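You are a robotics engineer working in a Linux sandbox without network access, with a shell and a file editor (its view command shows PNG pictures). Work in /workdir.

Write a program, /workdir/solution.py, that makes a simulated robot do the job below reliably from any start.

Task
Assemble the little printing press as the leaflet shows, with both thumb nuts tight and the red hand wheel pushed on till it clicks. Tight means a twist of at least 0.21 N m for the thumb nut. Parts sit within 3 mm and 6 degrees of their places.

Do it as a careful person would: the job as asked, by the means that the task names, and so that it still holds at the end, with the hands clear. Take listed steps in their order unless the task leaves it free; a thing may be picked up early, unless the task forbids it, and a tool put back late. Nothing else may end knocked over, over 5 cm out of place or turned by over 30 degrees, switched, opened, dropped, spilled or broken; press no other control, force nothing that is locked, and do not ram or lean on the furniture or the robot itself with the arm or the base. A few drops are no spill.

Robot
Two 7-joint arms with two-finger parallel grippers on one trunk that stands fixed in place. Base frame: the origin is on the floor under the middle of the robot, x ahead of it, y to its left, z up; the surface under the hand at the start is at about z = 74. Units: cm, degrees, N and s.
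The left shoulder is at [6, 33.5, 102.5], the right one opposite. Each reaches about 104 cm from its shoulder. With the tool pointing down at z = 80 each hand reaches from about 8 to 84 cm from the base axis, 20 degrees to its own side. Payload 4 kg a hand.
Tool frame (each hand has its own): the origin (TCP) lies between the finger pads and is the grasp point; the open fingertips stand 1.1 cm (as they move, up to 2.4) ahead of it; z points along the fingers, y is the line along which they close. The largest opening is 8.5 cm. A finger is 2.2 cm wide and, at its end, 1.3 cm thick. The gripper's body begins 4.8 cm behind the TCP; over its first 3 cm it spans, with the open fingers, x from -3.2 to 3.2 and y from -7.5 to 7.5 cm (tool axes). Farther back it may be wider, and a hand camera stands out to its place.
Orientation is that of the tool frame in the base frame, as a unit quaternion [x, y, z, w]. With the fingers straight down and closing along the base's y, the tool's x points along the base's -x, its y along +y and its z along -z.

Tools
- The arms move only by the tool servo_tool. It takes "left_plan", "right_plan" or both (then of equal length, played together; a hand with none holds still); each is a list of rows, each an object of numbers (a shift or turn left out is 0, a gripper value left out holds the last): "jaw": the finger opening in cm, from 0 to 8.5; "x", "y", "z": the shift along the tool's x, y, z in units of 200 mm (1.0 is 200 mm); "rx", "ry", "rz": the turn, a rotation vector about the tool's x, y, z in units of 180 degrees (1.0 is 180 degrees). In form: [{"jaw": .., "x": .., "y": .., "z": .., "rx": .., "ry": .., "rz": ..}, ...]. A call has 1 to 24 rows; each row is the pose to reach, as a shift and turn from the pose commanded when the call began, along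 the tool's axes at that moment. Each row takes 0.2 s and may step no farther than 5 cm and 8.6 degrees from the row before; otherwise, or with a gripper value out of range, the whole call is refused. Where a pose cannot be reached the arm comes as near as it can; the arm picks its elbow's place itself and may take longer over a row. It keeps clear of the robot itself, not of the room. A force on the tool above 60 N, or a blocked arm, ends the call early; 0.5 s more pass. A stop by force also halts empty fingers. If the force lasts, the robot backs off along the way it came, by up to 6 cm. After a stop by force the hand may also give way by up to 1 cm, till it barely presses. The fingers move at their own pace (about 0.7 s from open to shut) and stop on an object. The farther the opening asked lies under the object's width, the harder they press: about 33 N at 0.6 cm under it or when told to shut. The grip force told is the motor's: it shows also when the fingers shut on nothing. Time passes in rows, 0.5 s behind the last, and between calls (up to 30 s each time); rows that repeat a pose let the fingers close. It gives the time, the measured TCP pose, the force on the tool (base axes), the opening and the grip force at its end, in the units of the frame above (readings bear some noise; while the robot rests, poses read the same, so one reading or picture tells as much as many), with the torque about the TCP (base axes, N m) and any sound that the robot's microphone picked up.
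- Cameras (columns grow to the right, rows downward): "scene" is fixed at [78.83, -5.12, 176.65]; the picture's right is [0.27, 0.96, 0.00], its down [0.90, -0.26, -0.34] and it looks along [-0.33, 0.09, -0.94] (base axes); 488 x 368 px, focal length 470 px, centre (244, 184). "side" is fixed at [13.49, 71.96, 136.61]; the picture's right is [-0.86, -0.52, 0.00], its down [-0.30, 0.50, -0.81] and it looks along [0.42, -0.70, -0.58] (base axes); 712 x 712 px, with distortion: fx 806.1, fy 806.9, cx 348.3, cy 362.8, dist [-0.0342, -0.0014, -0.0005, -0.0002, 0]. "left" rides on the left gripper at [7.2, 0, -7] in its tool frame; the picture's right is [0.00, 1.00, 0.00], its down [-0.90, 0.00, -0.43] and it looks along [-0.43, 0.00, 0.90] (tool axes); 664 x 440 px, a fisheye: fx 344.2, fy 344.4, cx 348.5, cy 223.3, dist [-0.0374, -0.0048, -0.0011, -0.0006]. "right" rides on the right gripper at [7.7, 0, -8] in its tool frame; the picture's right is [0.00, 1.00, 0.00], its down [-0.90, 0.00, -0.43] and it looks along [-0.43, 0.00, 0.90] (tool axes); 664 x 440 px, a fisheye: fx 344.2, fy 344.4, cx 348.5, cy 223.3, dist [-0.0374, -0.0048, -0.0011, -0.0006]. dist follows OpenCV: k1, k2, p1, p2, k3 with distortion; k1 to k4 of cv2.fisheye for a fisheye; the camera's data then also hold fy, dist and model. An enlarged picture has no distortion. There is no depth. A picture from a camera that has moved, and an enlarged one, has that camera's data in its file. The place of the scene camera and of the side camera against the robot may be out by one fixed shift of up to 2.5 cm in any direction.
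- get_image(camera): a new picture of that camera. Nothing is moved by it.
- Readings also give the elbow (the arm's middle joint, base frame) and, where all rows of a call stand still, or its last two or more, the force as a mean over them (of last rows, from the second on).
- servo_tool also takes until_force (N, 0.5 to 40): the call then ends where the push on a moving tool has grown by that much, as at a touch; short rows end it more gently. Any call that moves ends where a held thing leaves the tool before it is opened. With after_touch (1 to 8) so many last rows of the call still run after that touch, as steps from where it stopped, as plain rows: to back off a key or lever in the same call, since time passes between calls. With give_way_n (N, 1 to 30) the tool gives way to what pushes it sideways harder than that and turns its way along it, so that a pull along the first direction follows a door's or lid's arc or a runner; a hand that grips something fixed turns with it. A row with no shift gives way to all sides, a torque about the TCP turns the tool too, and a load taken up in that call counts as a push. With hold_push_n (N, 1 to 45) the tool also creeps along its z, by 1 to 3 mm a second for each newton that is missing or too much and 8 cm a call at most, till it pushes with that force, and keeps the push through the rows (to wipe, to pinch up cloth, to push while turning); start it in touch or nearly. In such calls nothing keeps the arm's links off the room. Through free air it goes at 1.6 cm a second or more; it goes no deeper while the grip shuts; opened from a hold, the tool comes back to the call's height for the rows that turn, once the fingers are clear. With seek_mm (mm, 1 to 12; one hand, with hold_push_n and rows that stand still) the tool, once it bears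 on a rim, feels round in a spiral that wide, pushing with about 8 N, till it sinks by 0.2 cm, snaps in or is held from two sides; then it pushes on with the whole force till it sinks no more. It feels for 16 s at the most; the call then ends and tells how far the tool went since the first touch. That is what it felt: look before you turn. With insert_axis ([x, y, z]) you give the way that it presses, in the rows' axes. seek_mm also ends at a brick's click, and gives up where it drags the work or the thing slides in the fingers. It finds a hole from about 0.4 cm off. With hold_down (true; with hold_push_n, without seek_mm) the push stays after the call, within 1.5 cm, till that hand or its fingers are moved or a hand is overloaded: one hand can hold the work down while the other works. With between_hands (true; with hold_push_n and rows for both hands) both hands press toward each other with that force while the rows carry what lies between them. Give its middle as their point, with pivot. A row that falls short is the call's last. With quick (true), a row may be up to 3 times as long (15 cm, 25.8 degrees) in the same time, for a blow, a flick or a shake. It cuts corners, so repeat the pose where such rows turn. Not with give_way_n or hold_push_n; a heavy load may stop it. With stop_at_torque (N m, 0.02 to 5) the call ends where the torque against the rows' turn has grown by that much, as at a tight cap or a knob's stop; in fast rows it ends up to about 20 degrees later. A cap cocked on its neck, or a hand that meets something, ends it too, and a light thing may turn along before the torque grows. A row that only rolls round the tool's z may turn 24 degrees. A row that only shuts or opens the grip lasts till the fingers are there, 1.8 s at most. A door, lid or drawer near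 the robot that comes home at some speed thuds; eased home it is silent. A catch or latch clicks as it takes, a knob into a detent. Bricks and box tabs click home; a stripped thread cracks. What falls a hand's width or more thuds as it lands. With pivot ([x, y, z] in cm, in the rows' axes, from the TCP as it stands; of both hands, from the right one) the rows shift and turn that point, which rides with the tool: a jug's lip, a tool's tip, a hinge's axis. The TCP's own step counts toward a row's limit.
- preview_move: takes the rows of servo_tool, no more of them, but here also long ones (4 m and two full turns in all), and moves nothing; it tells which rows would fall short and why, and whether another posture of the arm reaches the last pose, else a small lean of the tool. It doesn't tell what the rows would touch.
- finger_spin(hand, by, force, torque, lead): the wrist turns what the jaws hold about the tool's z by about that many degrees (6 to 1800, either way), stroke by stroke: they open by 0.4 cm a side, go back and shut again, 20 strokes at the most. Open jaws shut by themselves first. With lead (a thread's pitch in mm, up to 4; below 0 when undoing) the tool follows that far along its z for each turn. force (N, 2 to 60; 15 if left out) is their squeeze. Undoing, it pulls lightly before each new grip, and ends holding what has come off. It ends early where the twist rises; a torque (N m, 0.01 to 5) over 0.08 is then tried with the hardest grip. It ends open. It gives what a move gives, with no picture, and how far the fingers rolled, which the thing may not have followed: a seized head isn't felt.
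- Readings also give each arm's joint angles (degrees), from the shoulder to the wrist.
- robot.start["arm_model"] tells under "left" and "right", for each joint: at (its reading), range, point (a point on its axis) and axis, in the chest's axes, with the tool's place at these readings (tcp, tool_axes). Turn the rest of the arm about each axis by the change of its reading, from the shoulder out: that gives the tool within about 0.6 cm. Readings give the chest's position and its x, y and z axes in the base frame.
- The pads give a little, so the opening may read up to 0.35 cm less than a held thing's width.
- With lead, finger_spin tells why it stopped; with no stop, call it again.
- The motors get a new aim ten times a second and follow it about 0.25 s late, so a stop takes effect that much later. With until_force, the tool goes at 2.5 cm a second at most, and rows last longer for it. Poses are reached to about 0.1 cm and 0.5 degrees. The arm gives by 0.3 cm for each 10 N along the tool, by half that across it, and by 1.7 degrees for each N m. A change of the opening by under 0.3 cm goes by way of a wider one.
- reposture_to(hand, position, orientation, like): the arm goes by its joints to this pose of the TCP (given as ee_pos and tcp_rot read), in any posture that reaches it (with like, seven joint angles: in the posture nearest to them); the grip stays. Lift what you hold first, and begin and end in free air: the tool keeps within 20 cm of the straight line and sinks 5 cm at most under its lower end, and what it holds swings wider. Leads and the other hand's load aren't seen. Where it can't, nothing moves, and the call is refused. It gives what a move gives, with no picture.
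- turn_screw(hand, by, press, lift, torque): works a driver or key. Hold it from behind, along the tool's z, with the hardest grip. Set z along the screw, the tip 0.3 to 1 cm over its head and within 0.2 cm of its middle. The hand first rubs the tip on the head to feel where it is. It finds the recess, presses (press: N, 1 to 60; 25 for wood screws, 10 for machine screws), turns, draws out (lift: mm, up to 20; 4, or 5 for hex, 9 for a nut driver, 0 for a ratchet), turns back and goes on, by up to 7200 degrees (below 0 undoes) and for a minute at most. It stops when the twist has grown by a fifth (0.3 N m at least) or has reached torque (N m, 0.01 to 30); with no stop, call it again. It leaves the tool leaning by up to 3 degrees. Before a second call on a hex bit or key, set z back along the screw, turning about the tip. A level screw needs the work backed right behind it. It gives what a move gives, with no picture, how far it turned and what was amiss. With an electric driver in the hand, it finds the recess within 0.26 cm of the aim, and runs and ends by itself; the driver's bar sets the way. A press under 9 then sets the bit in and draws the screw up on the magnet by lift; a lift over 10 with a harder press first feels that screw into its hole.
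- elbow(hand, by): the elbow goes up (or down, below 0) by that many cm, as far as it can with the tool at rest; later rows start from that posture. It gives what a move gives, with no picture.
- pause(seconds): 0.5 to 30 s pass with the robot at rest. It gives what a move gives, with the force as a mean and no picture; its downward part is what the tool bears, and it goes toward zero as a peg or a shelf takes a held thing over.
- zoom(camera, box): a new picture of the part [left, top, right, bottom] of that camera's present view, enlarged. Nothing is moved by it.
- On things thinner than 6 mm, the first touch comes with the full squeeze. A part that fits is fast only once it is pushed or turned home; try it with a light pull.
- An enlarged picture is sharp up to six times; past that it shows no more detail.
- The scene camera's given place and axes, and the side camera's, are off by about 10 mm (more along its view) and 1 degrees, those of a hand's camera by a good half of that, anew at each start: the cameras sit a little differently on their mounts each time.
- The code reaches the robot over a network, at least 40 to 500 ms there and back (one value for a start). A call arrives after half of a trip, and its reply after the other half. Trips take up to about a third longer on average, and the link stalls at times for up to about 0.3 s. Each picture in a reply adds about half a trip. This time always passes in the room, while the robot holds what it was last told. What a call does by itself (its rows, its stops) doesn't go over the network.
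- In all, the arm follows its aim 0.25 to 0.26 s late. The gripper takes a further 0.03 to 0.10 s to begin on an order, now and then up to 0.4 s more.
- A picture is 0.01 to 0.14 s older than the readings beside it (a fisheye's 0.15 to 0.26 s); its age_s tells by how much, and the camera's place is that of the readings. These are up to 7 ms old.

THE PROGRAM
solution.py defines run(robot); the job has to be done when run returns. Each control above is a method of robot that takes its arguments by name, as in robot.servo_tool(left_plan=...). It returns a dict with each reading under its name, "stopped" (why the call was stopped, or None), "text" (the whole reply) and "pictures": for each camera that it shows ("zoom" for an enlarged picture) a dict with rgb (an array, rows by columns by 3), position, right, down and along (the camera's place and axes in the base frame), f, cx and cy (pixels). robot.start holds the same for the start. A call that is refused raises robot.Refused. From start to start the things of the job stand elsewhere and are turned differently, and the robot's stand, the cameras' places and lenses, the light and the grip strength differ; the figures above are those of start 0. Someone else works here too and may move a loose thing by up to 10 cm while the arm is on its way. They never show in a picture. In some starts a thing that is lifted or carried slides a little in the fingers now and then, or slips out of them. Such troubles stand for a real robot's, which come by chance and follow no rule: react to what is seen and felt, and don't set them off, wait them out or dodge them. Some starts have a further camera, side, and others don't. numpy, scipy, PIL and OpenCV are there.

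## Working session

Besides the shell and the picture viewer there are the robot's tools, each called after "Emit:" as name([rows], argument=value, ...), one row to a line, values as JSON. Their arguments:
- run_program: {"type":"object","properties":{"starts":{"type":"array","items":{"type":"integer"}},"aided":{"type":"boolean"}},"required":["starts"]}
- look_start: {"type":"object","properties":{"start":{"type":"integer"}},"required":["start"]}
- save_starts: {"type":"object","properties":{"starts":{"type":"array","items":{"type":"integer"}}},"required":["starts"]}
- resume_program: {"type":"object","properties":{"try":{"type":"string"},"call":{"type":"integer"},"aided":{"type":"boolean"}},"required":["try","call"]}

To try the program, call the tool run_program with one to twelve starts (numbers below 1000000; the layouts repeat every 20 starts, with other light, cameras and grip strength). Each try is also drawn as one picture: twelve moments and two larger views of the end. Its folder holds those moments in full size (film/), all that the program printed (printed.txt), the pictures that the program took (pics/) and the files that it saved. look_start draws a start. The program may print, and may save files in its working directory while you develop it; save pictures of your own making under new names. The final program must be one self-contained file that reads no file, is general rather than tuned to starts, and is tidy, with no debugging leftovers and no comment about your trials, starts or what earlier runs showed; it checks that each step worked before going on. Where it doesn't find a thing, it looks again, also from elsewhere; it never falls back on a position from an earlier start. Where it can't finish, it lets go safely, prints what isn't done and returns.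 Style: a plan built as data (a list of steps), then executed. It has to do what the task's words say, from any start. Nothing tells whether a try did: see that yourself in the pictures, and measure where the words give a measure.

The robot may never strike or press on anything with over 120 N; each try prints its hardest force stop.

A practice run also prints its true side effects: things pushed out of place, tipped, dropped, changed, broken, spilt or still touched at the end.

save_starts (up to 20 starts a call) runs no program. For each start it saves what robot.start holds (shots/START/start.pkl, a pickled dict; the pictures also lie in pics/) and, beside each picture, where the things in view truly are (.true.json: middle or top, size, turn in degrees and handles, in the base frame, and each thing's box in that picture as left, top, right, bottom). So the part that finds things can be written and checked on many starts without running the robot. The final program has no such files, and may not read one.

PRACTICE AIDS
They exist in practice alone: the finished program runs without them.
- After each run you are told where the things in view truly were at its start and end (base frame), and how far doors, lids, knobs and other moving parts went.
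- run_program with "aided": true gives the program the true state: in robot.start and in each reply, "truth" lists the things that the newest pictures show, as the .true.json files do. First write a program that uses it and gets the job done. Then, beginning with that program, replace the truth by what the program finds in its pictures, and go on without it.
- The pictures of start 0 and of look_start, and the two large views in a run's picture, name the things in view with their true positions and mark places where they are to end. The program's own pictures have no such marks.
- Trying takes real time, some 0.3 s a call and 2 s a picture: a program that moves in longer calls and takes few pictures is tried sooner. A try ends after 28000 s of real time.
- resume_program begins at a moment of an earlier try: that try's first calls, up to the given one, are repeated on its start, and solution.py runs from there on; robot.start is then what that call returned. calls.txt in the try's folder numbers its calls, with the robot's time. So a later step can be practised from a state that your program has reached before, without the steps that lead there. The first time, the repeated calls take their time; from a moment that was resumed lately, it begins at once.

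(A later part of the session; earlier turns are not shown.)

```bash
cd /workdir; ls; ls src dev runs; wc -l src/*.py dev/*.py; cat src/a_geo.py
```

```text
dev
pics
runs
shots
solution.py
src
start0
dev:
build.sh
collect.py
core.py
exp1.py
exp2.py
exp3.py
expb.py
fitframe.py
fitparts.py
hook.py
lib0.py
lib1.py
mont.py
shapefit.py
vis.py

runs:
002_start0
003_start0
004_start8
005_start0
006_start0
007_start0
008_start0
009_start0
010_start100
010_start101
010_start102
010_start103
010_start104
010_start105
010_start106
010_start107
010_start108
010_start109
010_start112
010_start116

src:
a_geo.py
b_view.py
c_models.py
d_arm.py
e_bench.py
  140 src/a_geo.py
  320 src/b_view.py
   95 src/c_models.py
  207 src/d_arm.py
  129 src/e_bench.py
   25 dev/collect.py
   35 dev/core.py
   48 dev/exp1.py
   23 dev/exp2.py
   36 dev/exp3.py
   35 dev/expb.py
   19 dev/fitframe.py
   48 dev/fitparts.py
   32 dev/hook.py
   67 dev/lib0.py
  127 dev/lib1.py
   10 dev/mont.py
   42 dev/shapefit.py
  103 dev/vis.py
 1541 total
"""Assembles the little printing press as its leaflet shows.

The hand cameras are calibrated on the press frame. Each part is then found by colour, measured by
fitting its edges, picked up, measured again in the fingers, set in under a force guard and checked.
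Poses are 4 x 4 matrices; units are cm, degrees, N and N m.
"""
from dataclasses import dataclass
from itertools import product

import cv2
import numpy as np
from scipy.spatial import ConvexHull
from scipy.spatial.transform import Rotation

inv, norm = np.linalg.inv, np.linalg.norm


class Setback(Exception):
    """A step did not work out this time."""


# ---------------------------------------------------------------------------------------- geometry

def pose(position=(0, 0, 0), axes=np.eye(3)):
    T = np.eye(4)
    T[:3, :3], T[:3, 3] = axes, position
    return T


def shift(x=0.0, y=0.0, z=0.0):
    return pose((x, y, z))


def spin(vector):
    return cv2.Rodrigues(np.asarray(vector, float))[0]


def turn(axis, degrees):
    return pose(axes=spin(np.eye(3)["xyz".index(axis)] * np.radians(degrees)))


def rotvec(axes):
    return Rotation.from_matrix(axes[:3, :3]).as_rotvec()


def angle(a, b):
    """The angle between the orientations of two poses."""
    return np.degrees(np.arccos(np.clip(((a[:3, :3] * b[:3, :3]).sum() - 1) / 2, -1, 1)))


def apart(a, b):
    return norm(a[:3, 3] - b[:3, 3])


def apply(T, points):
    return np.asarray(points, float) @ T[:3, :3].T + T[:3, 3]


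def unit(vectors):
    return vectors / np.maximum(norm(vectors, axis=-1, keepdims=True), 1e-9)


def box(xs, ys, zs):
    return np.array(list(product(xs, ys, zs)), float)


def prism(xs, outline):
    return np.array([(x, y, z) for x in xs for y, z in outline], float)


def lathe(profile, axis="z", centre=(0, 0, 0), sides=36):
    a = (np.arange(sides) + 0.5) * 2 * np.pi / sides
    points = np.vstack([np.c_[r * np.cos(a), r * np.sin(a), np.full(sides, h)] for h, r in profile])
    return np.roll(points, "xyz".index(axis) + 1, axis=1) + centre


def oblong(xs, ys, z):
    return box(xs, ys, [z])[[0, 1, 3, 2]]


class Shape:
    """A body of convex pieces, with sample points along its edges and along marks on its faces."""

    def __init__(self, pieces, marks=(), spacing=0.2):
        self.pieces, self.corners, self.planes = pieces, np.vstack(pieces), []
        self.radius = norm(self.corners, axis=1).max()
        edges = []
        for corners in pieces:
            hull = ConvexHull(corners)
            self.planes.append(np.unique(hull.equations.round(5), axis=0))
            normals = hull.equations[:, :3]
            edges += [(*corners[np.delete(hull.simplices[i], c)], normals[i], normals[j])
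                      for (i, c), j in np.ndenumerate(hull.neighbors)
                      if j > i and normals[i] @ normals[j] < 0.9999]
        samples = self._sampled(edges, spacing)
        points, _, first, second = samples
        buried = self.holds(points + 0.02 * first - 0.004 * second)
        buried |= self.holds(points + 0.02 * second - 0.004 * first)
        samples = samples[:, ~buried]
        for loop, normal in marks:
            lines = [(a, b, normal, normal) for a, b in zip(loop, np.roll(loop, -1, 0))]
            samples = np.concatenate([samples, self._sampled(lines, spacing)], axis=1)
        self.points, self.tangents, self.first, self.second = samples
        bend = (self.first * self.second).sum(1)
        self.sharp = (bend < 0.6) | (bend > 0.9999)

    @staticmethod
    def _sampled(edges, spacing):
        rows = []
        for a, b, first, second in edges:
            count = max(1, round(norm(b - a) / spacing))
            along = unit(b - a)
            rows += [(a + (b - a) * (i + 0.5) / count, along, first, second) for i in range(count)]
        return np.array(rows, float).transpose(1, 0, 2)

    def holds(self, points):
        return np.any([(points @ p[:, :3].T + p[:, 3]).max(1) < 0 for p in self.planes], axis=0)

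    def entries(self, origins, directions, margin=0.0):
        """How many of its lengths each ray runs until it enters the body; infinite for a miss."""
        nearest = np.full(len(origins), np.inf)
        for planes in self.planes:
            outside = origins @ planes[:, :3].T + planes[:, 3] - margin
            rate = directions @ planes[:, :3].T
            crossing = -outside / np.where(rate == 0, 1e-12, rate)
            enter = np.where(rate < 0, crossing, 0).max(1).clip(0)
            leave = np.where(rate >= 0, crossing, np.inf).min(1)
            nearest = np.minimum(nearest, np.where(enter < leave, enter, np.inf))
        return nearest

    def hides(self, eye, points, margin=-0.012):
        return self.entries(points, eye - points, margin) < 1

    def visible(self, eye):
        """Which edge samples an eye sees as outline or as a sharp edge."""
        sight = eye - self.points
        a, b = (sight * self.first).sum(1), (sight * self.second).sum(1)
        index = np.flatnonzero((a * b < 0) | (self.sharp & (a > 0) & (b > 0)))
        return index[~self.hides(eye, self.points[index])]
```

```bash
cd /workdir; cat src/b_view.py
```

```text
# ------------------------------------------------------------------------------------------ vision

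def to_pixels(lens, points):
    """Projects points given in the camera's own axes."""
    x, y, z = np.moveaxis(points, -1, 0)
    if lens.get("model") == "fisheye":
        r = np.maximum(np.hypot(x, y), 1e-9)
        theta = np.minimum(np.arctan2(r, z), 1.4)
        gain = theta * np.polyval([*lens["dist"][::-1], 1], theta ** 2) / r
    else:
        gain = 1 / np.maximum(z, 1e-3)
    return np.stack([lens["cx"] - 0.5 + lens["f"] * x * gain,
                     lens["cy"] - 0.5 + lens.get("fy", lens["f"]) * y * gain], axis=-1)


def camera_pose(picture):
    axes = np.c_[picture["right"], picture["down"], picture["along"]]
    return pose(picture["position"], Rotation.from_matrix(axes).as_matrix())


def sample(image, pixels):
    pixels = pixels.astype(np.float32)
    return cv2.remap(image, pixels[..., 0], pixels[..., 1], cv2.INTER_LINEAR,
                     borderMode=cv2.BORDER_REPLICATE)


class View:
    """A hand camera's picture, the tool's pose at that time and the bodies that may hide things."""

    def __init__(self, picture, arm, tool, blockers):
        self.picture, self.arm, self.tool, self.blockers = picture, arm, tool, blockers
        self.rgb = cv2.GaussianBlur(picture["rgb"].astype(np.float32), (0, 0), 0.9)
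        self.tone = np.sqrt(self.rgb / 255 + 0.02)
        self.size = np.array(self.rgb.shape[1::-1])

    @property
    def camera(self):
        return self.tool @ self.arm.mount

    @property
    def eye(self):
        return self.camera[:3, 3]

    def project(self, points):
        return to_pixels(self.picture, apply(inv(self.camera), points))

    def scale(self, point):
        """Pixels per cm at a point."""
        return self.picture["f"] / norm(point - self.eye)

    def sees(self, points, margin=0.0):
        pixels = self.project(points)
        free = ((pixels > 5) & (pixels < self.size - 6)).all(1)
        for shape, T in self.blockers:
            free &= ~shape.hides(apply(inv(T), self.eye), apply(inv(T), points), margin)
        return free

    def edges(self, shape, T, reach):
        """For the shape's visible edge samples: where they are, the way across each edge, how far
        that way the picture's own edge lies, and how clear it is."""
        index = shape.visible(apply(inv(T), self.eye))
        index = index[self.sees(apply(T, shape.points[index]))]
        if not len(index):
            return np.zeros((0, 3)), np.zeros((0, 3)), np.zeros(0), np.zeros(0)
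        points, tangents = apply(T, shape.points[index]), shape.tangents[index] @ T[:3, :3].T
        across = unit(np.cross(points - self.eye, tangents))
        pixels = self.project(points)
        along = unit(self.project(points + 0.01 * tangents) - pixels)
        normal = along[:, ::-1] * [1, -1]
        scale = ((self.project(points + 0.01 * across) - pixels) * normal).sum(1) / 0.01
        span = max(1.5, reach * np.abs(scale).mean())
        steps = np.arange(-np.ceil(span) - 2, np.ceil(span) + 2.1, 0.5)
        lines = pixels[:, None] + steps[:, None] * normal[:, None]
        profile = sum(sample(self.tone, lines + side * along[:, None]) for side in (-1.5, 0, 1.5)) / 3
        slope = norm(profile[:, 2:] - profile[:, :-2], axis=2)
        before, here, after, steps = slope[:, :-2], slope[:, 1:-1], slope[:, 2:], steps[2:-2]
        merit = np.minimum(here, 0.1 + 0.2 * here) * np.exp(-0.7 * (steps / span) ** 2)
        merit *= (here >= after) & (here > before)
        best = np.arange(len(index)), merit.argmax(1)
        curve = np.minimum(before[best] - 2 * here[best] + after[best], -1e-6)
        offset = steps[best[1]] + 0.25 * (before[best] - after[best]) / curve
        return points, across, offset / scale, np.clip(here[best] / 0.04, 0, 1) * (merit[best] > 0)


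def fit(shape, T, views, reaches, stiffness=0.0, axes=np.eye(3), calibrate=False):
    """Moves a shape until its edges lie on those in the views. The stiffness holds its shifts and
    turns along the given axes back; with calibrate, the camera's mount is fitted along with it."""
    count = 12 if calibrate else 6
    hold = np.r_[np.broadcast_to(stiffness, 6), np.zeros(count - 6)]
    moved = np.zeros(count)
    for reach in reaches:
        rows, offsets, weights = [], [], []
        for view in views:
            points, across, offset, clarity = view.edges(shape, T, reach)
            row = [across @ axes, np.cross(points - T[:3, 3], across) @ axes]
            if calibrate:
                own = view.camera[:3, :3]
                row += [-across @ own, -np.cross(points - view.eye, across) @ own]
            rows.append(np.hstack(row))
            offsets.append(offset)
            weights.append(clarity)
        J, offset, clarity = np.vstack(rows), np.hstack(offsets), np.hstack(weights)
        step = np.zeros(count)
        for power in (1, 1, 2, 2, 2):
            weight = clarity / (1 + ((offset - J @ step) / (0.3 * reach)) ** 2) ** power
            step = np.linalg.solve(J.T @ (J * weight[:, None]) + np.diag(hold + 0.05),
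                                   J.T @ (weight * offset) - hold * moved)
        moved += step
        T = pose(T[:3, 3] + axes @ step[:3], spin(axes @ step[3:6]) @ T[:3, :3])
        if calibrate:
            views[0].arm.mount = views[0].arm.mount @ pose(step[6:9], spin(step[9:]))
    return T


def support(shape, T, views, tolerance=0.05):
    """The share of a shape's visible edges that the pictures bear out."""
    found = [view.edges(shape, T, 2 * tolerance)[2:] for view in views]
    offset, clarity = np.hstack(found)
    return (np.minimum(2 * clarity, 1) * np.exp(-(offset / tolerance) ** 2)).sum() / max(len(offset), 25)


def is_deep_green(rgb):
    return (rgb[..., 1] + 8 > 1.13 * (rgb[..., 0] + 8)) & (rgb[..., 1] > 25)


def board_colour(view, frame):
    """The colour of the beige board round the press frame."""
    around = box(np.arange(-8, 16, 0.5), np.arange(-15, 15.1, 0.5), [0])
    around = around[(np.abs(around[:, 0]) > 7) | (np.abs(around[:, 1]) > 10.5)]
    colours = sample(view.rgb, view.project(apply(frame, around))[None])[0]
    return np.median(colours[~is_deep_green(colours)], axis=0)


def coloured(rgb, board, name):
    """Which pixels have the named colour, judged against the board's to allow for the light."""
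    red, green, blue = np.moveaxis(np.log((rgb + 8) / (board + 8)), -1, 0)
    return COLOURS[name](green, green - red, blue - green)


COLOURS = {
    "ground": lambda light, greener, bluer: (np.abs(light + 0.15) < 0.6) & (np.abs(bluer + 0.03) < 0.13) & (greener < 0.07) & (greener > -0.33),
    "green": lambda light, greener, bluer: greener - 0.4 * np.abs(bluer) > 0.08,
    "yellow": lambda light, greener, bluer: (bluer < -0.24) & (greener > -0.55),
    "red": lambda light, greener, bluer: (greener < -0.4) & (bluer > -0.15),
    "black": lambda light, greener, bluer: (light < -0.5) & (bluer > 0.06) & (np.abs(greener - 0.05) < 0.12),
    "white": lambda light, greener, bluer: (light > -0.05) & (bluer > 0.085),
    "grey": lambda light, greener, bluer: (light > -0.9) & (bluer > 0.085) & (np.abs(greener - 0.07) < 0.1),
}


def hull_measures(pixels):
    moments = cv2.moments(cv2.convexHull(pixels.astype(np.float32)))
    return np.array([moments["m10"], moments["m01"]]) / moments["m00"], moments["m00"]


def frame_in(view, T):
    """The press frame's pose from one enlarged picture, beginning with its green silhouette."""
    green = coloured(view.rgb, board_colour(view, T), "green").astype(np.uint8)
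    green = cv2.morphologyEx(green, cv2.MORPH_OPEN, np.ones((7, 7)))
    outlines = cv2.findContours(green, cv2.RETR_EXTERNAL, cv2.CHAIN_APPROX_NONE)[0]
    if not outlines:
        return T, 0.0
    middle, area = hull_measures(max(outlines, key=cv2.contourArea)[:, 0])
    casting = FRAME.corners[FRAME.corners[:, 2] < 9.9]
    best = T, 0.0
    for yaw in (0, 8, -8, 18, -18, 30, -30, 45, -45):
        guess = T @ turn("z", yaw)
        for _ in range(6):
            drawn, drawn_area = hull_measures(view.project(apply(guess, casting)))
            centre = apply(inv(view.camera), apply(guess, (0, 0, 3)))
            slide = np.r_[(middle - drawn) * centre[2] / view.picture["f"], 0]
            step = (centre + slide) * np.clip(np.sqrt(drawn_area / area), 0.9, 1.1) - centre
            guess = pose(view.camera[:3, :3] @ step) @ guess
        guess = fit(FRAME, guess, [view], (0.6, 0.5, 0.4), (0, 0, 0, 3e4, 3e4, 0))
        guess = fit(FRAME, guess, [view], (0.3, 0.2, 0.12, 0.08))
        best = max(best, (guess, support(FRAME, guess, [view], 0.07)), key=lambda pair: pair[1])
        if best[1] > 0.6:
            break
    return best


class Plan:
    """A level grid over part of the table, onto which pictures are laid."""

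    def __init__(self, centre, half_sizes, cell):
        self.cell = cell
        offsets = [cell * np.arange(-round(half / cell), round(half / cell) + 1) for half in half_sizes]
        self.points = np.dstack(np.meshgrid(*offsets, [0.0], indexing="ij")) + centre
        self.shape = self.points.shape[:2]

    def laid(self, view, image):
        return sample(image.astype(np.float32), view.project(self.points))

    def seen(self, view):
        return view.sees(self.points.reshape(-1, 3), 0.25).reshape(self.shape)

    def share(self, image, yaw, outer, inner=(0, 0), ahead=0.0):
        """The mean of a map over a turned rectangle, less an inner one, round every cell."""
        count = int(np.ceil((norm(outer) / 2 + abs(ahead)) / self.cell))
        x, y = np.mgrid[-count:count + 1, -count:count + 1] * self.cell
        c, s = np.cos(np.radians(yaw)), np.sin(np.radians(yaw))
        along, across = 2 * np.abs(c * x + s * y - ahead), 2 * np.abs(c * y - s * x)
        kernel = (along <= outer[0]) & (across <= outer[1]) & ~((along < inner[0]) & (across < inner[1]))
        return cv2.filter2D(image, -1, kernel / kernel.sum(), borderType=cv2.BORDER_CONSTANT)

    def peaks(self, scores, least, spacing):
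        """The best places of a map, best first."""
        scores, found = scores.copy(), []
        while scores.max() > least and len(found) < 6:
            found.append((scores.max(), self.points[np.unravel_index(scores.argmax(), self.shape)]))
            scores[norm(self.points - found[-1][1], axis=2) < spacing] = 0
        return found


def sightings(part, views, plan, frame, bodies):
    """Where patches of the part's colour and size show in whole pictures, the likeliest first."""
    best = np.zeros(plan.shape)
    patch = np.array(part.patch)
    points = plan.points.reshape(-1, 3)
    for view in views:
        usable = plan.seen(view)
        for shape, T in bodies:
            usable &= ~shape.hides(apply(inv(T), view.eye), apply(inv(T), points), 0.3).reshape(plan.shape)
        board = board_colour(view, frame)
        own, ground = (plan.laid(view, coloured(view.rgb, board, name)) * usable for name in (part.colour, "ground"))
        ground = np.maximum(ground, 0.6 * ~usable).astype(np.float32)
        steepness = unit(view.eye - plan.points)[..., 2]
        for yaw in range(0, 180, 15) if patch[0] != patch[1] else (0,):
            inside = plan.share(own, yaw, patch)
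            alike, bare = (plan.share(image, yaw, patch + 5, patch + 2.4) for image in (own, ground))
            best = np.maximum(best, (inside - 2 * alike) * (0.3 + 0.7 * bare) * (0.4 + 0.6 * steepness))
    return [place for _, place in plan.peaks(best, 0.2, 0.5 * patch[0] + 1.2)]


def leaflet_in(views, plan, frame):
    """The pose of the leaflet's foot: a long white strip with bare ground before it and beside it."""
    white = np.max([plan.laid(view, coloured(view.rgb, board_colour(view, frame), "white")) * plan.seen(view)
                    for view in views], axis=0)
    found = []
    for yaw in heading(frame) + np.arange(-12, 13, 2):
        scores = plan.share(white, yaw, (1.5, 42), ahead=0.75) - plan.share(white, yaw, (1.5, 42), ahead=-1.0)
        scores -= 0.3 * plan.share(white, yaw, (1.5, 48), (2, 43), ahead=0.75)
        found += [(score, pose(place) @ turn("z", yaw)) for score, place in plan.peaks(scores, 0.55, 100)]
    return max(found, key=lambda pair: pair[0], default=(0, None))[1]


def edge_responses(image):
    """For eight directions, how near each cell lies to an edge across that direction."""
    dx, dy = np.gradient(image, axis=(0, 1))
    slopes = [norm(np.cos(a) * dx + np.sin(a) * dy, axis=2) for a in np.arange(8) * np.pi / 8]
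    maps = []
    for k, slope in enumerate(slopes):
        edge = np.clip((slope - 1.5 * slopes[k - 4]) / 0.035, 0, 1).astype(np.float32)
        maps.append(np.maximum.reduce([weight * cv2.dilate(edge, np.ones((size, size)))
                                       for size, weight in ((1, 1.0), (3, 0.85), (5, 0.45))]))
    return np.array(maps) - 0.5 * np.mean(maps, axis=0)


def search(shape, views, centre, guesses, scope):
    """Slides each guess (axes, and heights to try) over a level plane round the centre; gives the
    poses that match the pictures' edges best."""
    cell = max(0.08, shape.radius / 45)
    plan = Plan(centre, [1.3 * shape.radius + scope + 1.5] * 2, cell)
    maps = [edge_responses(plan.laid(view, cv2.GaussianBlur(view.tone, (0, 0), 0.4 * cell * view.scale(centre))))
            for view in views]
    slides = np.array(list(product(range(-int(scope / cell), int(scope / cell) + 1, 2), repeat=2)))
    flat_slides = slides[:, 0] * plan.shape[1] + slides[:, 1]
    ranked = []
    for axes, heights in guesses:
        outlines = []
        for view in views:
            index = shape.visible(axes.T @ (view.eye - centre))
            index = index[np.linspace(0, len(index) - 1, 70).astype(int)]
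            outlines.append((shape.points[index] @ axes.T, shape.tangents[index] @ axes.T))
        for height in heights:
            place, scores = np.r_[centre[:2], height], 0.0
            for view, responses, (points, tangents) in zip(views, maps, outlines):
                rays = points + place - view.eye
                spots = view.eye + rays * (centre[2] - view.eye[2]) / rays[:, 2:]
                cells = np.rint((spots - plan.points[0, 0])[:, :2] / cell).astype(int)
                across = np.cross(rays, tangents)
                bins = np.rint(np.arctan2(across[:, 1], across[:, 0]) * 8 / np.pi).astype(int) % 8
                flat = (bins * plan.shape[0] + cells[:, 0]) * plan.shape[1] + cells[:, 1]
                scores = scores + responses.take(flat[:, None] + flat_slides, mode="clip").mean(0)
            ranked.append((scores.max(), pose(place + np.r_[slides[scores.argmax()] * cell, 0], axes)))
    return [T for _, T in sorted(ranked, key=lambda pair: -pair[0])]


def likeness(part, T, views):
    """How well the pictures bear a part out at a pose, by its edges and its colour."""
    body = part.shape.pieces[0]
    inner = apply(T, 0.4 * body.mean(0) + 0.6 * body)
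    shares = []
    for view in views:
        board = view.arm.board * np.median(view.rgb[::8, ::8, 1]) / view.arm.board[1]
        colours = sample(view.rgb, view.project(np.r_[inner, (inner + T[:3, 3]) / 2])[None])
        shares.append(np.any([coloured(colours, board, name) for name in part.hues], axis=0).mean())
    return support(part.shape, T, views) * min(1.0, 0.4 + 1.5 * np.mean(shares))


def identify(part, views, centre, levels, scope):
    """Finds a part near the centre, resting on one of the levels: upright, on another side, or aslant.
    Gives its pose and how well that is borne out."""
    best = None, 0.0
    for ups in part.attitudes():
        guesses = []
        for up in ups:
            lie = Rotation.align_vectors([UP], [up])[0].as_matrix()
            depth = -(part.shape.corners @ up).min()
            guesses += [(spin(UP * np.radians(yaw)) @ lie, [level + depth for level in levels])
                        for yaw in part.yaws(up)]
        for T in search(part.shape, views, centre, guesses, scope)[:8]:
            T = fit(part.shape, T, views, (0.35, 0.25), (0, 0, 0, 20, 20, 0))
            T = fit(part.shape, T, views, (0.2, 0.12, 0.08, 0.06))
            best = max(best, (T, likeness(part, T, views)), key=lambda pair: pair[1])
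        if best[1] > part.sure:
            break
    return best
```

```bash
cd /workdir; cat src/c_models.py src/d_arm.py
```

```text
# ------------------------------------------------------------------------------------- the press

def press_frame():
    pieces = [box((-6, 6), (-9.5, 9.5), (0, 0.7))]
    for i, j in product((-1, 1), repeat=2):
        cheek = (3.62 * i, 4.8 * i)
        pin = [(9.83, 0.39), (12.26, 0.39), (12.36, 0.31)] if i == j else \
              [(9.83, 0.38), (10.52, 0.38), (10.67, 0.23)]
        pieces += [
            prism(cheek, [(0.666 * j, 0.7), (4.2 * j, 0.7), (2.89 * j, 9.83), (0.9 * j, 9.83), (0.666 * j, 9.61)]),
            box(cheek, (0.45 * j, 0.666 * j), (0.7, 7.18)),
            box((2.93 * i, 3.38 * i), (6.13 * j, 7.06 * j), (4.12, 4.52)),
            lathe(pin, centre=(4.2 * i, 2 * j, 0), sides=16)]
    for i in (-1, 1):
        pieces += [box((3.62 * i, 4.8 * i), (-0.45, 0.45), (0.7, 2.33)),
                   box((-3.38, 3.38), (6.13 * i, 7.06 * i), (0.7, 4.12))]
    return Shape(pieces, [(oblong((-5.88, -5.06), (-2.2, 2.2), 0.7), UP)], 0.3)


def roller(body, shoulder, near_end, journal):
    def rod(start, end, radius, bevel):
        return lathe([(start, radius - bevel), (start + bevel, radius),
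                      (end - bevel, radius), (end, radius - bevel)], "x")
    return Shape([rod(-body, body, 1.4, 0.08), rod(-shoulder, shoulder, 0.8, 0.1),
                  rod(near_end, 5.0, journal, 0.16)])


UP = np.array([0.0, 0.0, 1.0])
FRAME = press_frame()
STEEL = roller(2.82, 3.4, -5.0, 0.4)
RUBBER = roller(2.9, 3.47, -7.4, 0.6)
BED = Shape([box((-2.8, 2.8), (-8.8, 8.8), (-0.55, 0.55))],
            [(oblong((-1.88, 1.88), (-7.69, -3.54), 0.55), UP)])
FERN = Shape([box((-1.8, 1.8), (-2, 2), (-0.7, 0.7))], spacing=0.12)
BEARING = Shape([box((0.67 * i, 1.03 * i), (-0.98, 0.98), (-0.8, 0.8)) for i in (-1, 1)]
                + [box((-0.67, 0.67), (-0.56, 0.56), (-0.8, 0.8))], spacing=0.1)
PLATE = Shape([box((-5.2, 5.2), (-2.9, 2.9), (-0.5, 0.5))],
              [(lathe([(0.5 * k, 0.466)], centre=(4.2 * i, 2 * j, 0), sides=16), k * UP)
               for i, j, k in product((-1, 1), repeat=3)])
NUT = Shape([lathe([(-0.36, 1.5), (0.85, 1.5)], sides=12), lathe([(-0.85, 0.8), (-0.36, 0.8)], sides=24)],
            [(lathe([(0.85 * k, 0.44)], sides=20), k * UP) for k in (-1, 1)], 0.12)
WHEEL = Shape([lathe([(-1.6, 2.7), (-1.4, 2.9), (-0.4, 2.9), (-0.2, 2.7)], "x", sides=48),
               lathe([(-0.2, 1.1), (1.6, 1.1)], "x")],
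              [(lathe([(1.6, 0.64)], "x", sides=20), np.array([1.0, 0.0, 0.0]))])
LEAFLET = Shape([prism((-21.5, 21.5), [(0, 0), (-19.5, 0), (-11, 27), (-8.5, 27)]) @ turn("z", 90)[:3, :3].T],
                spacing=5.0)

X, Y = np.eye(3)[:2]
HALF_TURNS = [np.eye(4)] + [turn(axis, 180) for axis in "xyz"]


@dataclass(eq=False)
class Part:
    name: str
    shape: Shape
    colour: str         # the colour by which it is spotted from afar ...
    patch: tuple        # ... and the size of that patch
    hues: tuple         # the colours that its body may show from near by
    twins: list         # the turns that leave it looking the same
    sides: tuple        # its directions that may point up as it lies, other than z
    axle: str = ""      # the axis about which it is round
    sure: float = 0.6

    def attitudes(self):
        """Which of its directions may point up, in groups from the usual to the rare."""
        yield [UP]
        if self.sides:
            yield self.sides
        if self.shape.radius < 3.5:
            z = np.linspace(-0.995, 0.995, 200)
            around = np.arange(200) * np.pi * (3 - np.sqrt(5))
            ups = np.c_[np.sqrt(1 - z ** 2) * np.cos(around), np.sqrt(1 - z ** 2) * np.sin(around), z]
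            if self.axle:
                lean = np.radians(np.arange(10, 180, 13))
                ups = np.roll(np.c_[np.sin(lean), 0 * lean, np.cos(lean)], "xyz".index(self.axle) + 1, axis=1)
            yield [up for up in ups if all(tuple(up.round(3)) >= tuple(apply(T, up).round(3)) for T in self.twins)]

    def yaws(self, up):
        step = min(12.0, 40 / self.shape.radius)
        if self.axle and abs(up["xyz".index(self.axle)]) > 0.999:
            return np.arange(0, 30, 7.5)
        half = any(apply(T, up) @ up > 0.999 for T in self.twins[1:])
        return np.arange(0, 180 if half else 360, step)


STEEL_ROLLER = Part("steel roller", STEEL, "grey", (5.4, 2.2), ("grey", "white"), [np.eye(4), turn("z", 180)], (), "x")
PRESS_BED = Part("press bed", BED, "white", (17, 5), ("white", "grey"), [np.eye(4)], (-UP, X, -X))
FERN_BLOCK = Part("fern block", FERN, "green", (1.6, 1.6), ("green", "grey", "ground"), HALF_TURNS, (X, Y))
RUBBER_ROLLER = Part("rubber roller", RUBBER, "black", (5.4, 2.4), ("black",), [np.eye(4)], (), "x")
BRASS_BEARING = Part("bearing", BEARING, "yellow", (1.5, 1.5), ("yellow",), HALF_TURNS, (X, Y))
TOP_PLATE = Part("top plate", PLATE, "yellow", (10, 5.4), ("yellow",), HALF_TURNS, (Y,))
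THUMB_NUT = Part("thumb nut", NUT, "black", (2.1, 2.1), ("black",), [np.eye(4)], (-UP, X), "z")
HAND_WHEEL = Part("hand wheel", WHEEL, "red", (4.6, 2.0), ("red",), [np.eye(4)], (X, -X), "x")


# ---------------------------------------------------------------------------------------- the arms

DOWN = turn("y", 180)
FINGER = Shape([prism((-1.15, 1.15), [(0, 0), (1.35, 0), (1.6, -3.3), (0, -3.3)]),
                prism((-1.5, 1.5), [(0, -3.3), (1.6, -3.3), (3.3, -4.5), (3.3, -6.5), (0, -6.5)])], spacing=0.4)
HAND = Shape([box((-3.2, 3.2), (-3.8, 3.8), (-6.4, -5.0)), box((-2, 2), (-7.2, 7.2), (-10, -5.0)),
              lathe([(-6.4, 3.8), (-12, 3.8), (-13, 4.7), (-24, 4.7)], sides=16),
              box((5.7, 9.7), (-2, 2), (-10.5, -5.8)), box((-6.5, 6), (-2.5, 2.5), (-13, -9))], spacing=0.7)


def fingertip(opening):
    """How far the fingertips stand ahead of the TCP; they swing on an arc as they close."""
    return 2.4 - 5.72 * (0.9947 - np.sqrt(1 - (opening / 11.44 - 0.1028) ** 2))


def finger_poses(opening):
    return [turn("z", side) @ shift(0, opening / 2, fingertip(opening)) for side in (0, 180)]


def hand_points(opening):
    return np.vstack([HAND.points] + [apply(T, np.r_[FINGER.points, FINGER.corners]) for T in finger_poses(opening)])


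def heading(T):
    """The turn about the vertical that is contained in a rotation."""
    x, y, z, w = Rotation.from_matrix(T[:3, :3]).as_quat()
    return (np.degrees(2 * np.arctan2(z, w)) + 180) % 360 - 180


def route(start, goal, step=4.0, swing=7.5, long_way=False):
    """Poses along the straight line from start to goal, turning the short or the long way round."""
    change = goal @ inv(start)
    yaw = heading(change)
    lean = rotvec(turn("z", -yaw) @ change)
    if long_way:
        yaw -= np.copysign(360, yaw)
    count = int(np.ceil(max(apart(start, goal) / step, np.hypot(yaw, np.degrees(norm(lean))) / swing, 1)))
    return [pose(start[:3, 3] + f * (goal - start)[:3, 3],
                 spin(UP * np.radians(f * yaw)) @ spin(f * lean) @ start[:3, :3])
            for f in np.arange(1, count + 1) / count]


class Terrain:
    """The height of whatever stands on the table, on a fine grid."""
    CELL, CORNER, SIZE = 0.1, np.array([0.0, -85.0]), (1200, 1700)

    def __init__(self, level, bodies=()):
        self.height = np.full(self.SIZE, level, np.float32)
        for shape, T in bodies:
            corners = self.cells(apply(T, shape.corners))
            cells = np.mgrid[corners[0].min():corners[0].max() + 1, corners[1].min():corners[1].max() + 1]
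            xy = (cells.reshape(2, -1).T + 0.5) * self.CELL + self.CORNER
            above = np.c_[xy, np.full(len(xy), 200.0)]
            self.raise_to(np.c_[xy, 200 - shape.entries(apply(inv(T), above), -T[2:3, :3])])

    def cells(self, points):
        return tuple(((points[:, :2] - self.CORNER) / self.CELL).astype(int).clip(0, np.array(self.SIZE) - 1).T)

    def raise_to(self, points):
        np.maximum.at(self.height, self.cells(points), points[:, 2].astype(np.float32))

    def clears(self, points, above=0.0, beside=0.0):
        nudges = [(0, 0, 0)] + [(x, y, 0) for x, y in product((-beside, beside), repeat=2) if beside]
        return all((points[:, 2] - self.height[self.cells(points + nudge)]).min() >= above for nudge in nudges)


class Arm:
    """One arm with its gripper and camera."""

    def __init__(self, robot, name, readings):
        self.robot, self.name, self.readings = robot, name, readings
        self.side = 1 if name == "left" else -1
        model = robot.start["arm_model"][name]
        chest = pose(robot.start["chest position"], np.transpose(robot.start["chest axes"]))
        self.zero, (self.low, self.high) = np.array(model["at"]), np.transpose(model["range"])
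        self.pivots, self.axes = apply(chest, model["point"]), unit(np.array(model["axis"]) @ chest[:3, :3].T)
        self.home = chest @ pose(model["tcp"], Rotation.from_matrix(np.transpose(model["tool_axes"])).as_matrix())
        self.lens = robot.start["pictures"][name]
        self.stated_mount = self.mount = inv(self.pose) @ camera_pose(self.lens)

    def reading(self, key):
        return np.array(self.readings[f"{self.name}_{key}"], float)

    @property
    def pose(self):
        return pose(self.reading("ee_pos"), Rotation.from_quat(self.reading("tcp_rot")).as_matrix())

    @property
    def joints(self):
        return self.reading("joint angles")

    @property
    def gap(self):
        return float(self.reading("finger_gap"))

    def forward(self, joints):
        """The tool's pose and the Jacobian at these joint angles."""
        T, pivots, axes = np.eye(4), [], []
        for pivot, axis, change in zip(self.pivots, self.axes, np.radians(joints - self.zero)):
            pivots.append(apply(T, pivot))
            axes.append(T[:3, :3] @ axis)
            R = spin(axis * change)
            T = T @ pose(pivot - R @ pivot, R)
        T = T @ self.home
        return T, np.hstack([np.cross(axes, T[:3, 3] - np.array(pivots)) / 30, axes]).T

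    def follow(self, joints, poses):
        """The least room left to any joint's stop along the poses, and the joint angles at the end."""
        room = np.inf
        for goal in poses:
            for _ in range(8):
                T, J = self.forward(joints)
                error = np.r_[(goal - T)[:3, 3] / 30, cv2.Rodrigues(goal[:3, :3] @ T[:3, :3].T)[0][:, 0]]
                if norm(error) < 2e-3:
                    break
                joints = joints + np.degrees(J.T @ np.linalg.solve(J @ J.T + 1e-4 * np.eye(6), error))
            else:
                return -np.inf, joints
            room = min(room, (joints - self.low).min(), (self.high - joints).min())
        return room, joints

    def reaches(self, goal):
        """A quick test of the wrist's distance from the shoulder."""
        wrist = apply(goal @ inv(self.home), self.pivots[5])
        upper, lower = norm(self.pivots[3] - self.pivots[1]), norm(self.pivots[5] - self.pivots[3])
        return 0.34 < norm(wrist - self.pivots[1]) / (upper + lower) < 0.99

    def command(self, control, **arguments):
        reply = getattr(self.robot, control)(**arguments)
        self.readings.update(reply)
        return reply

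    def servo(self, rows, **options):
        return self.command("servo_tool", **{f"{self.name}_plan": rows}, **options)

    def play(self, poses, jaw=None, **options):
        """Runs through the poses; returns the last reply."""
        for first in range(0, len(poses), 24):
            rows = []
            for T in inv(self.pose) @ np.array(poses[first:first + 24]):
                values = np.r_[T[:3, 3] / 20, rotvec(T) / np.pi].tolist()
                rows.append(dict(zip(("x", "y", "z", "rx", "ry", "rz"), values)))
                if jaw is not None:
                    rows[-1]["jaw"] = float(jaw)
            reply = self.servo(rows, **options)
            if reply["stopped"]:
                break
        return reply

    def move(self, goal, step=2.0, **options):
        return self.play(route(self.pose, goal, step), **options)

    def set_jaw(self, opening):
        self.servo([{"jaw": float(np.clip(opening, 0, 8.5))}])

    def way(self, goal, terrain, body, floor, start=None):
        """Plans up, across and down to the goal, with the body's points clear of the terrain and
        above the floor on the way across. Gives the legs and the end's joint angles, or None."""
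        T, joints = start or (self.pose, self.joints)
        for extra in (0, 3, 6, 10, 15, 22):
            high = [shift(z=max(0, floor + extra - apply(end, body)[:, 2].min())) @ end for end in (T, goal)]
            options = []
            for long_way in (False, True):
                across = route(*high, long_way=long_way)
                if not all(terrain.clears(apply(at, body), 1.0, 1.0) for at in across):
                    continue
                legs = [route(T, high[0], 2.5), across, route(high[1], goal, 2.5)]
                room, end = self.follow(joints, [at for leg in legs for at in leg[::-1][::2][::-1]])
                if room > 10:
                    return legs, end
                options.append((room, legs, end))
            room, legs, end = max(options, key=lambda option: option[0], default=(-np.inf, None, None))
            if room > 3:
                return legs, end
        return None

    def travel(self, legs, jaw=None):
        for leg in legs:
            if apart(self.pose, leg[-1]) > 0.3 or angle(self.pose, leg[-1]) > 1 or len(leg) > 2:
                reply = self.play(leg, jaw)
                if reply["stopped"]:
                    raise Setback(f"the {self.name} arm was stopped: {reply['stopped']}")

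    def aimed(self, target, sight, distance, yaw, pitch):
        """The tool's pose from which the camera, pitched from straight down and turned by the yaw,
        has the target along the line of sight."""
        camera_lean = np.degrees(np.arccos(self.stated_mount[2, 2]))
        axes = (turn("z", yaw) @ turn("y", camera_lean - pitch) @ DOWN)[:3, :3]
        return pose(target - distance * unit(np.array(sight, float)) - axes @ self.mount[:3, 3], axes)

    def view_of(self, picture, bodies=()):
        tool = pose(self.pose[:3, 3], (camera_pose(picture) @ inv(self.stated_mount))[:3, :3])
        return View(picture, self, tool, [(FINGER, tool @ T) for T in finger_poses(self.gap)] + list(bodies))

    def look(self, target=None, radius=0.0, bodies=()):
        """The camera's whole picture or, with a target, an enlarged one of that radius round it."""
        self.command("pause", seconds=0.5)
        if target is None:
            return self.view_of(self.robot.get_image(camera=self.name)["pictures"][self.name], bodies)
        point = apply(inv(self.pose @ self.mount), target)
        size = np.array(self.lens["rgb"].shape[1::-1])
        half = int(np.clip(self.lens["f"] * np.arctan(radius / norm(point)), 30, size.min() // 2 - 1))
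        middle = to_pixels(self.lens, point).clip(half, size - half).astype(int)
        reply = self.robot.zoom(camera=self.name, box=np.r_[middle - half, middle + half].tolist())
        return self.view_of(reply["pictures"]["zoom"], bodies)
```

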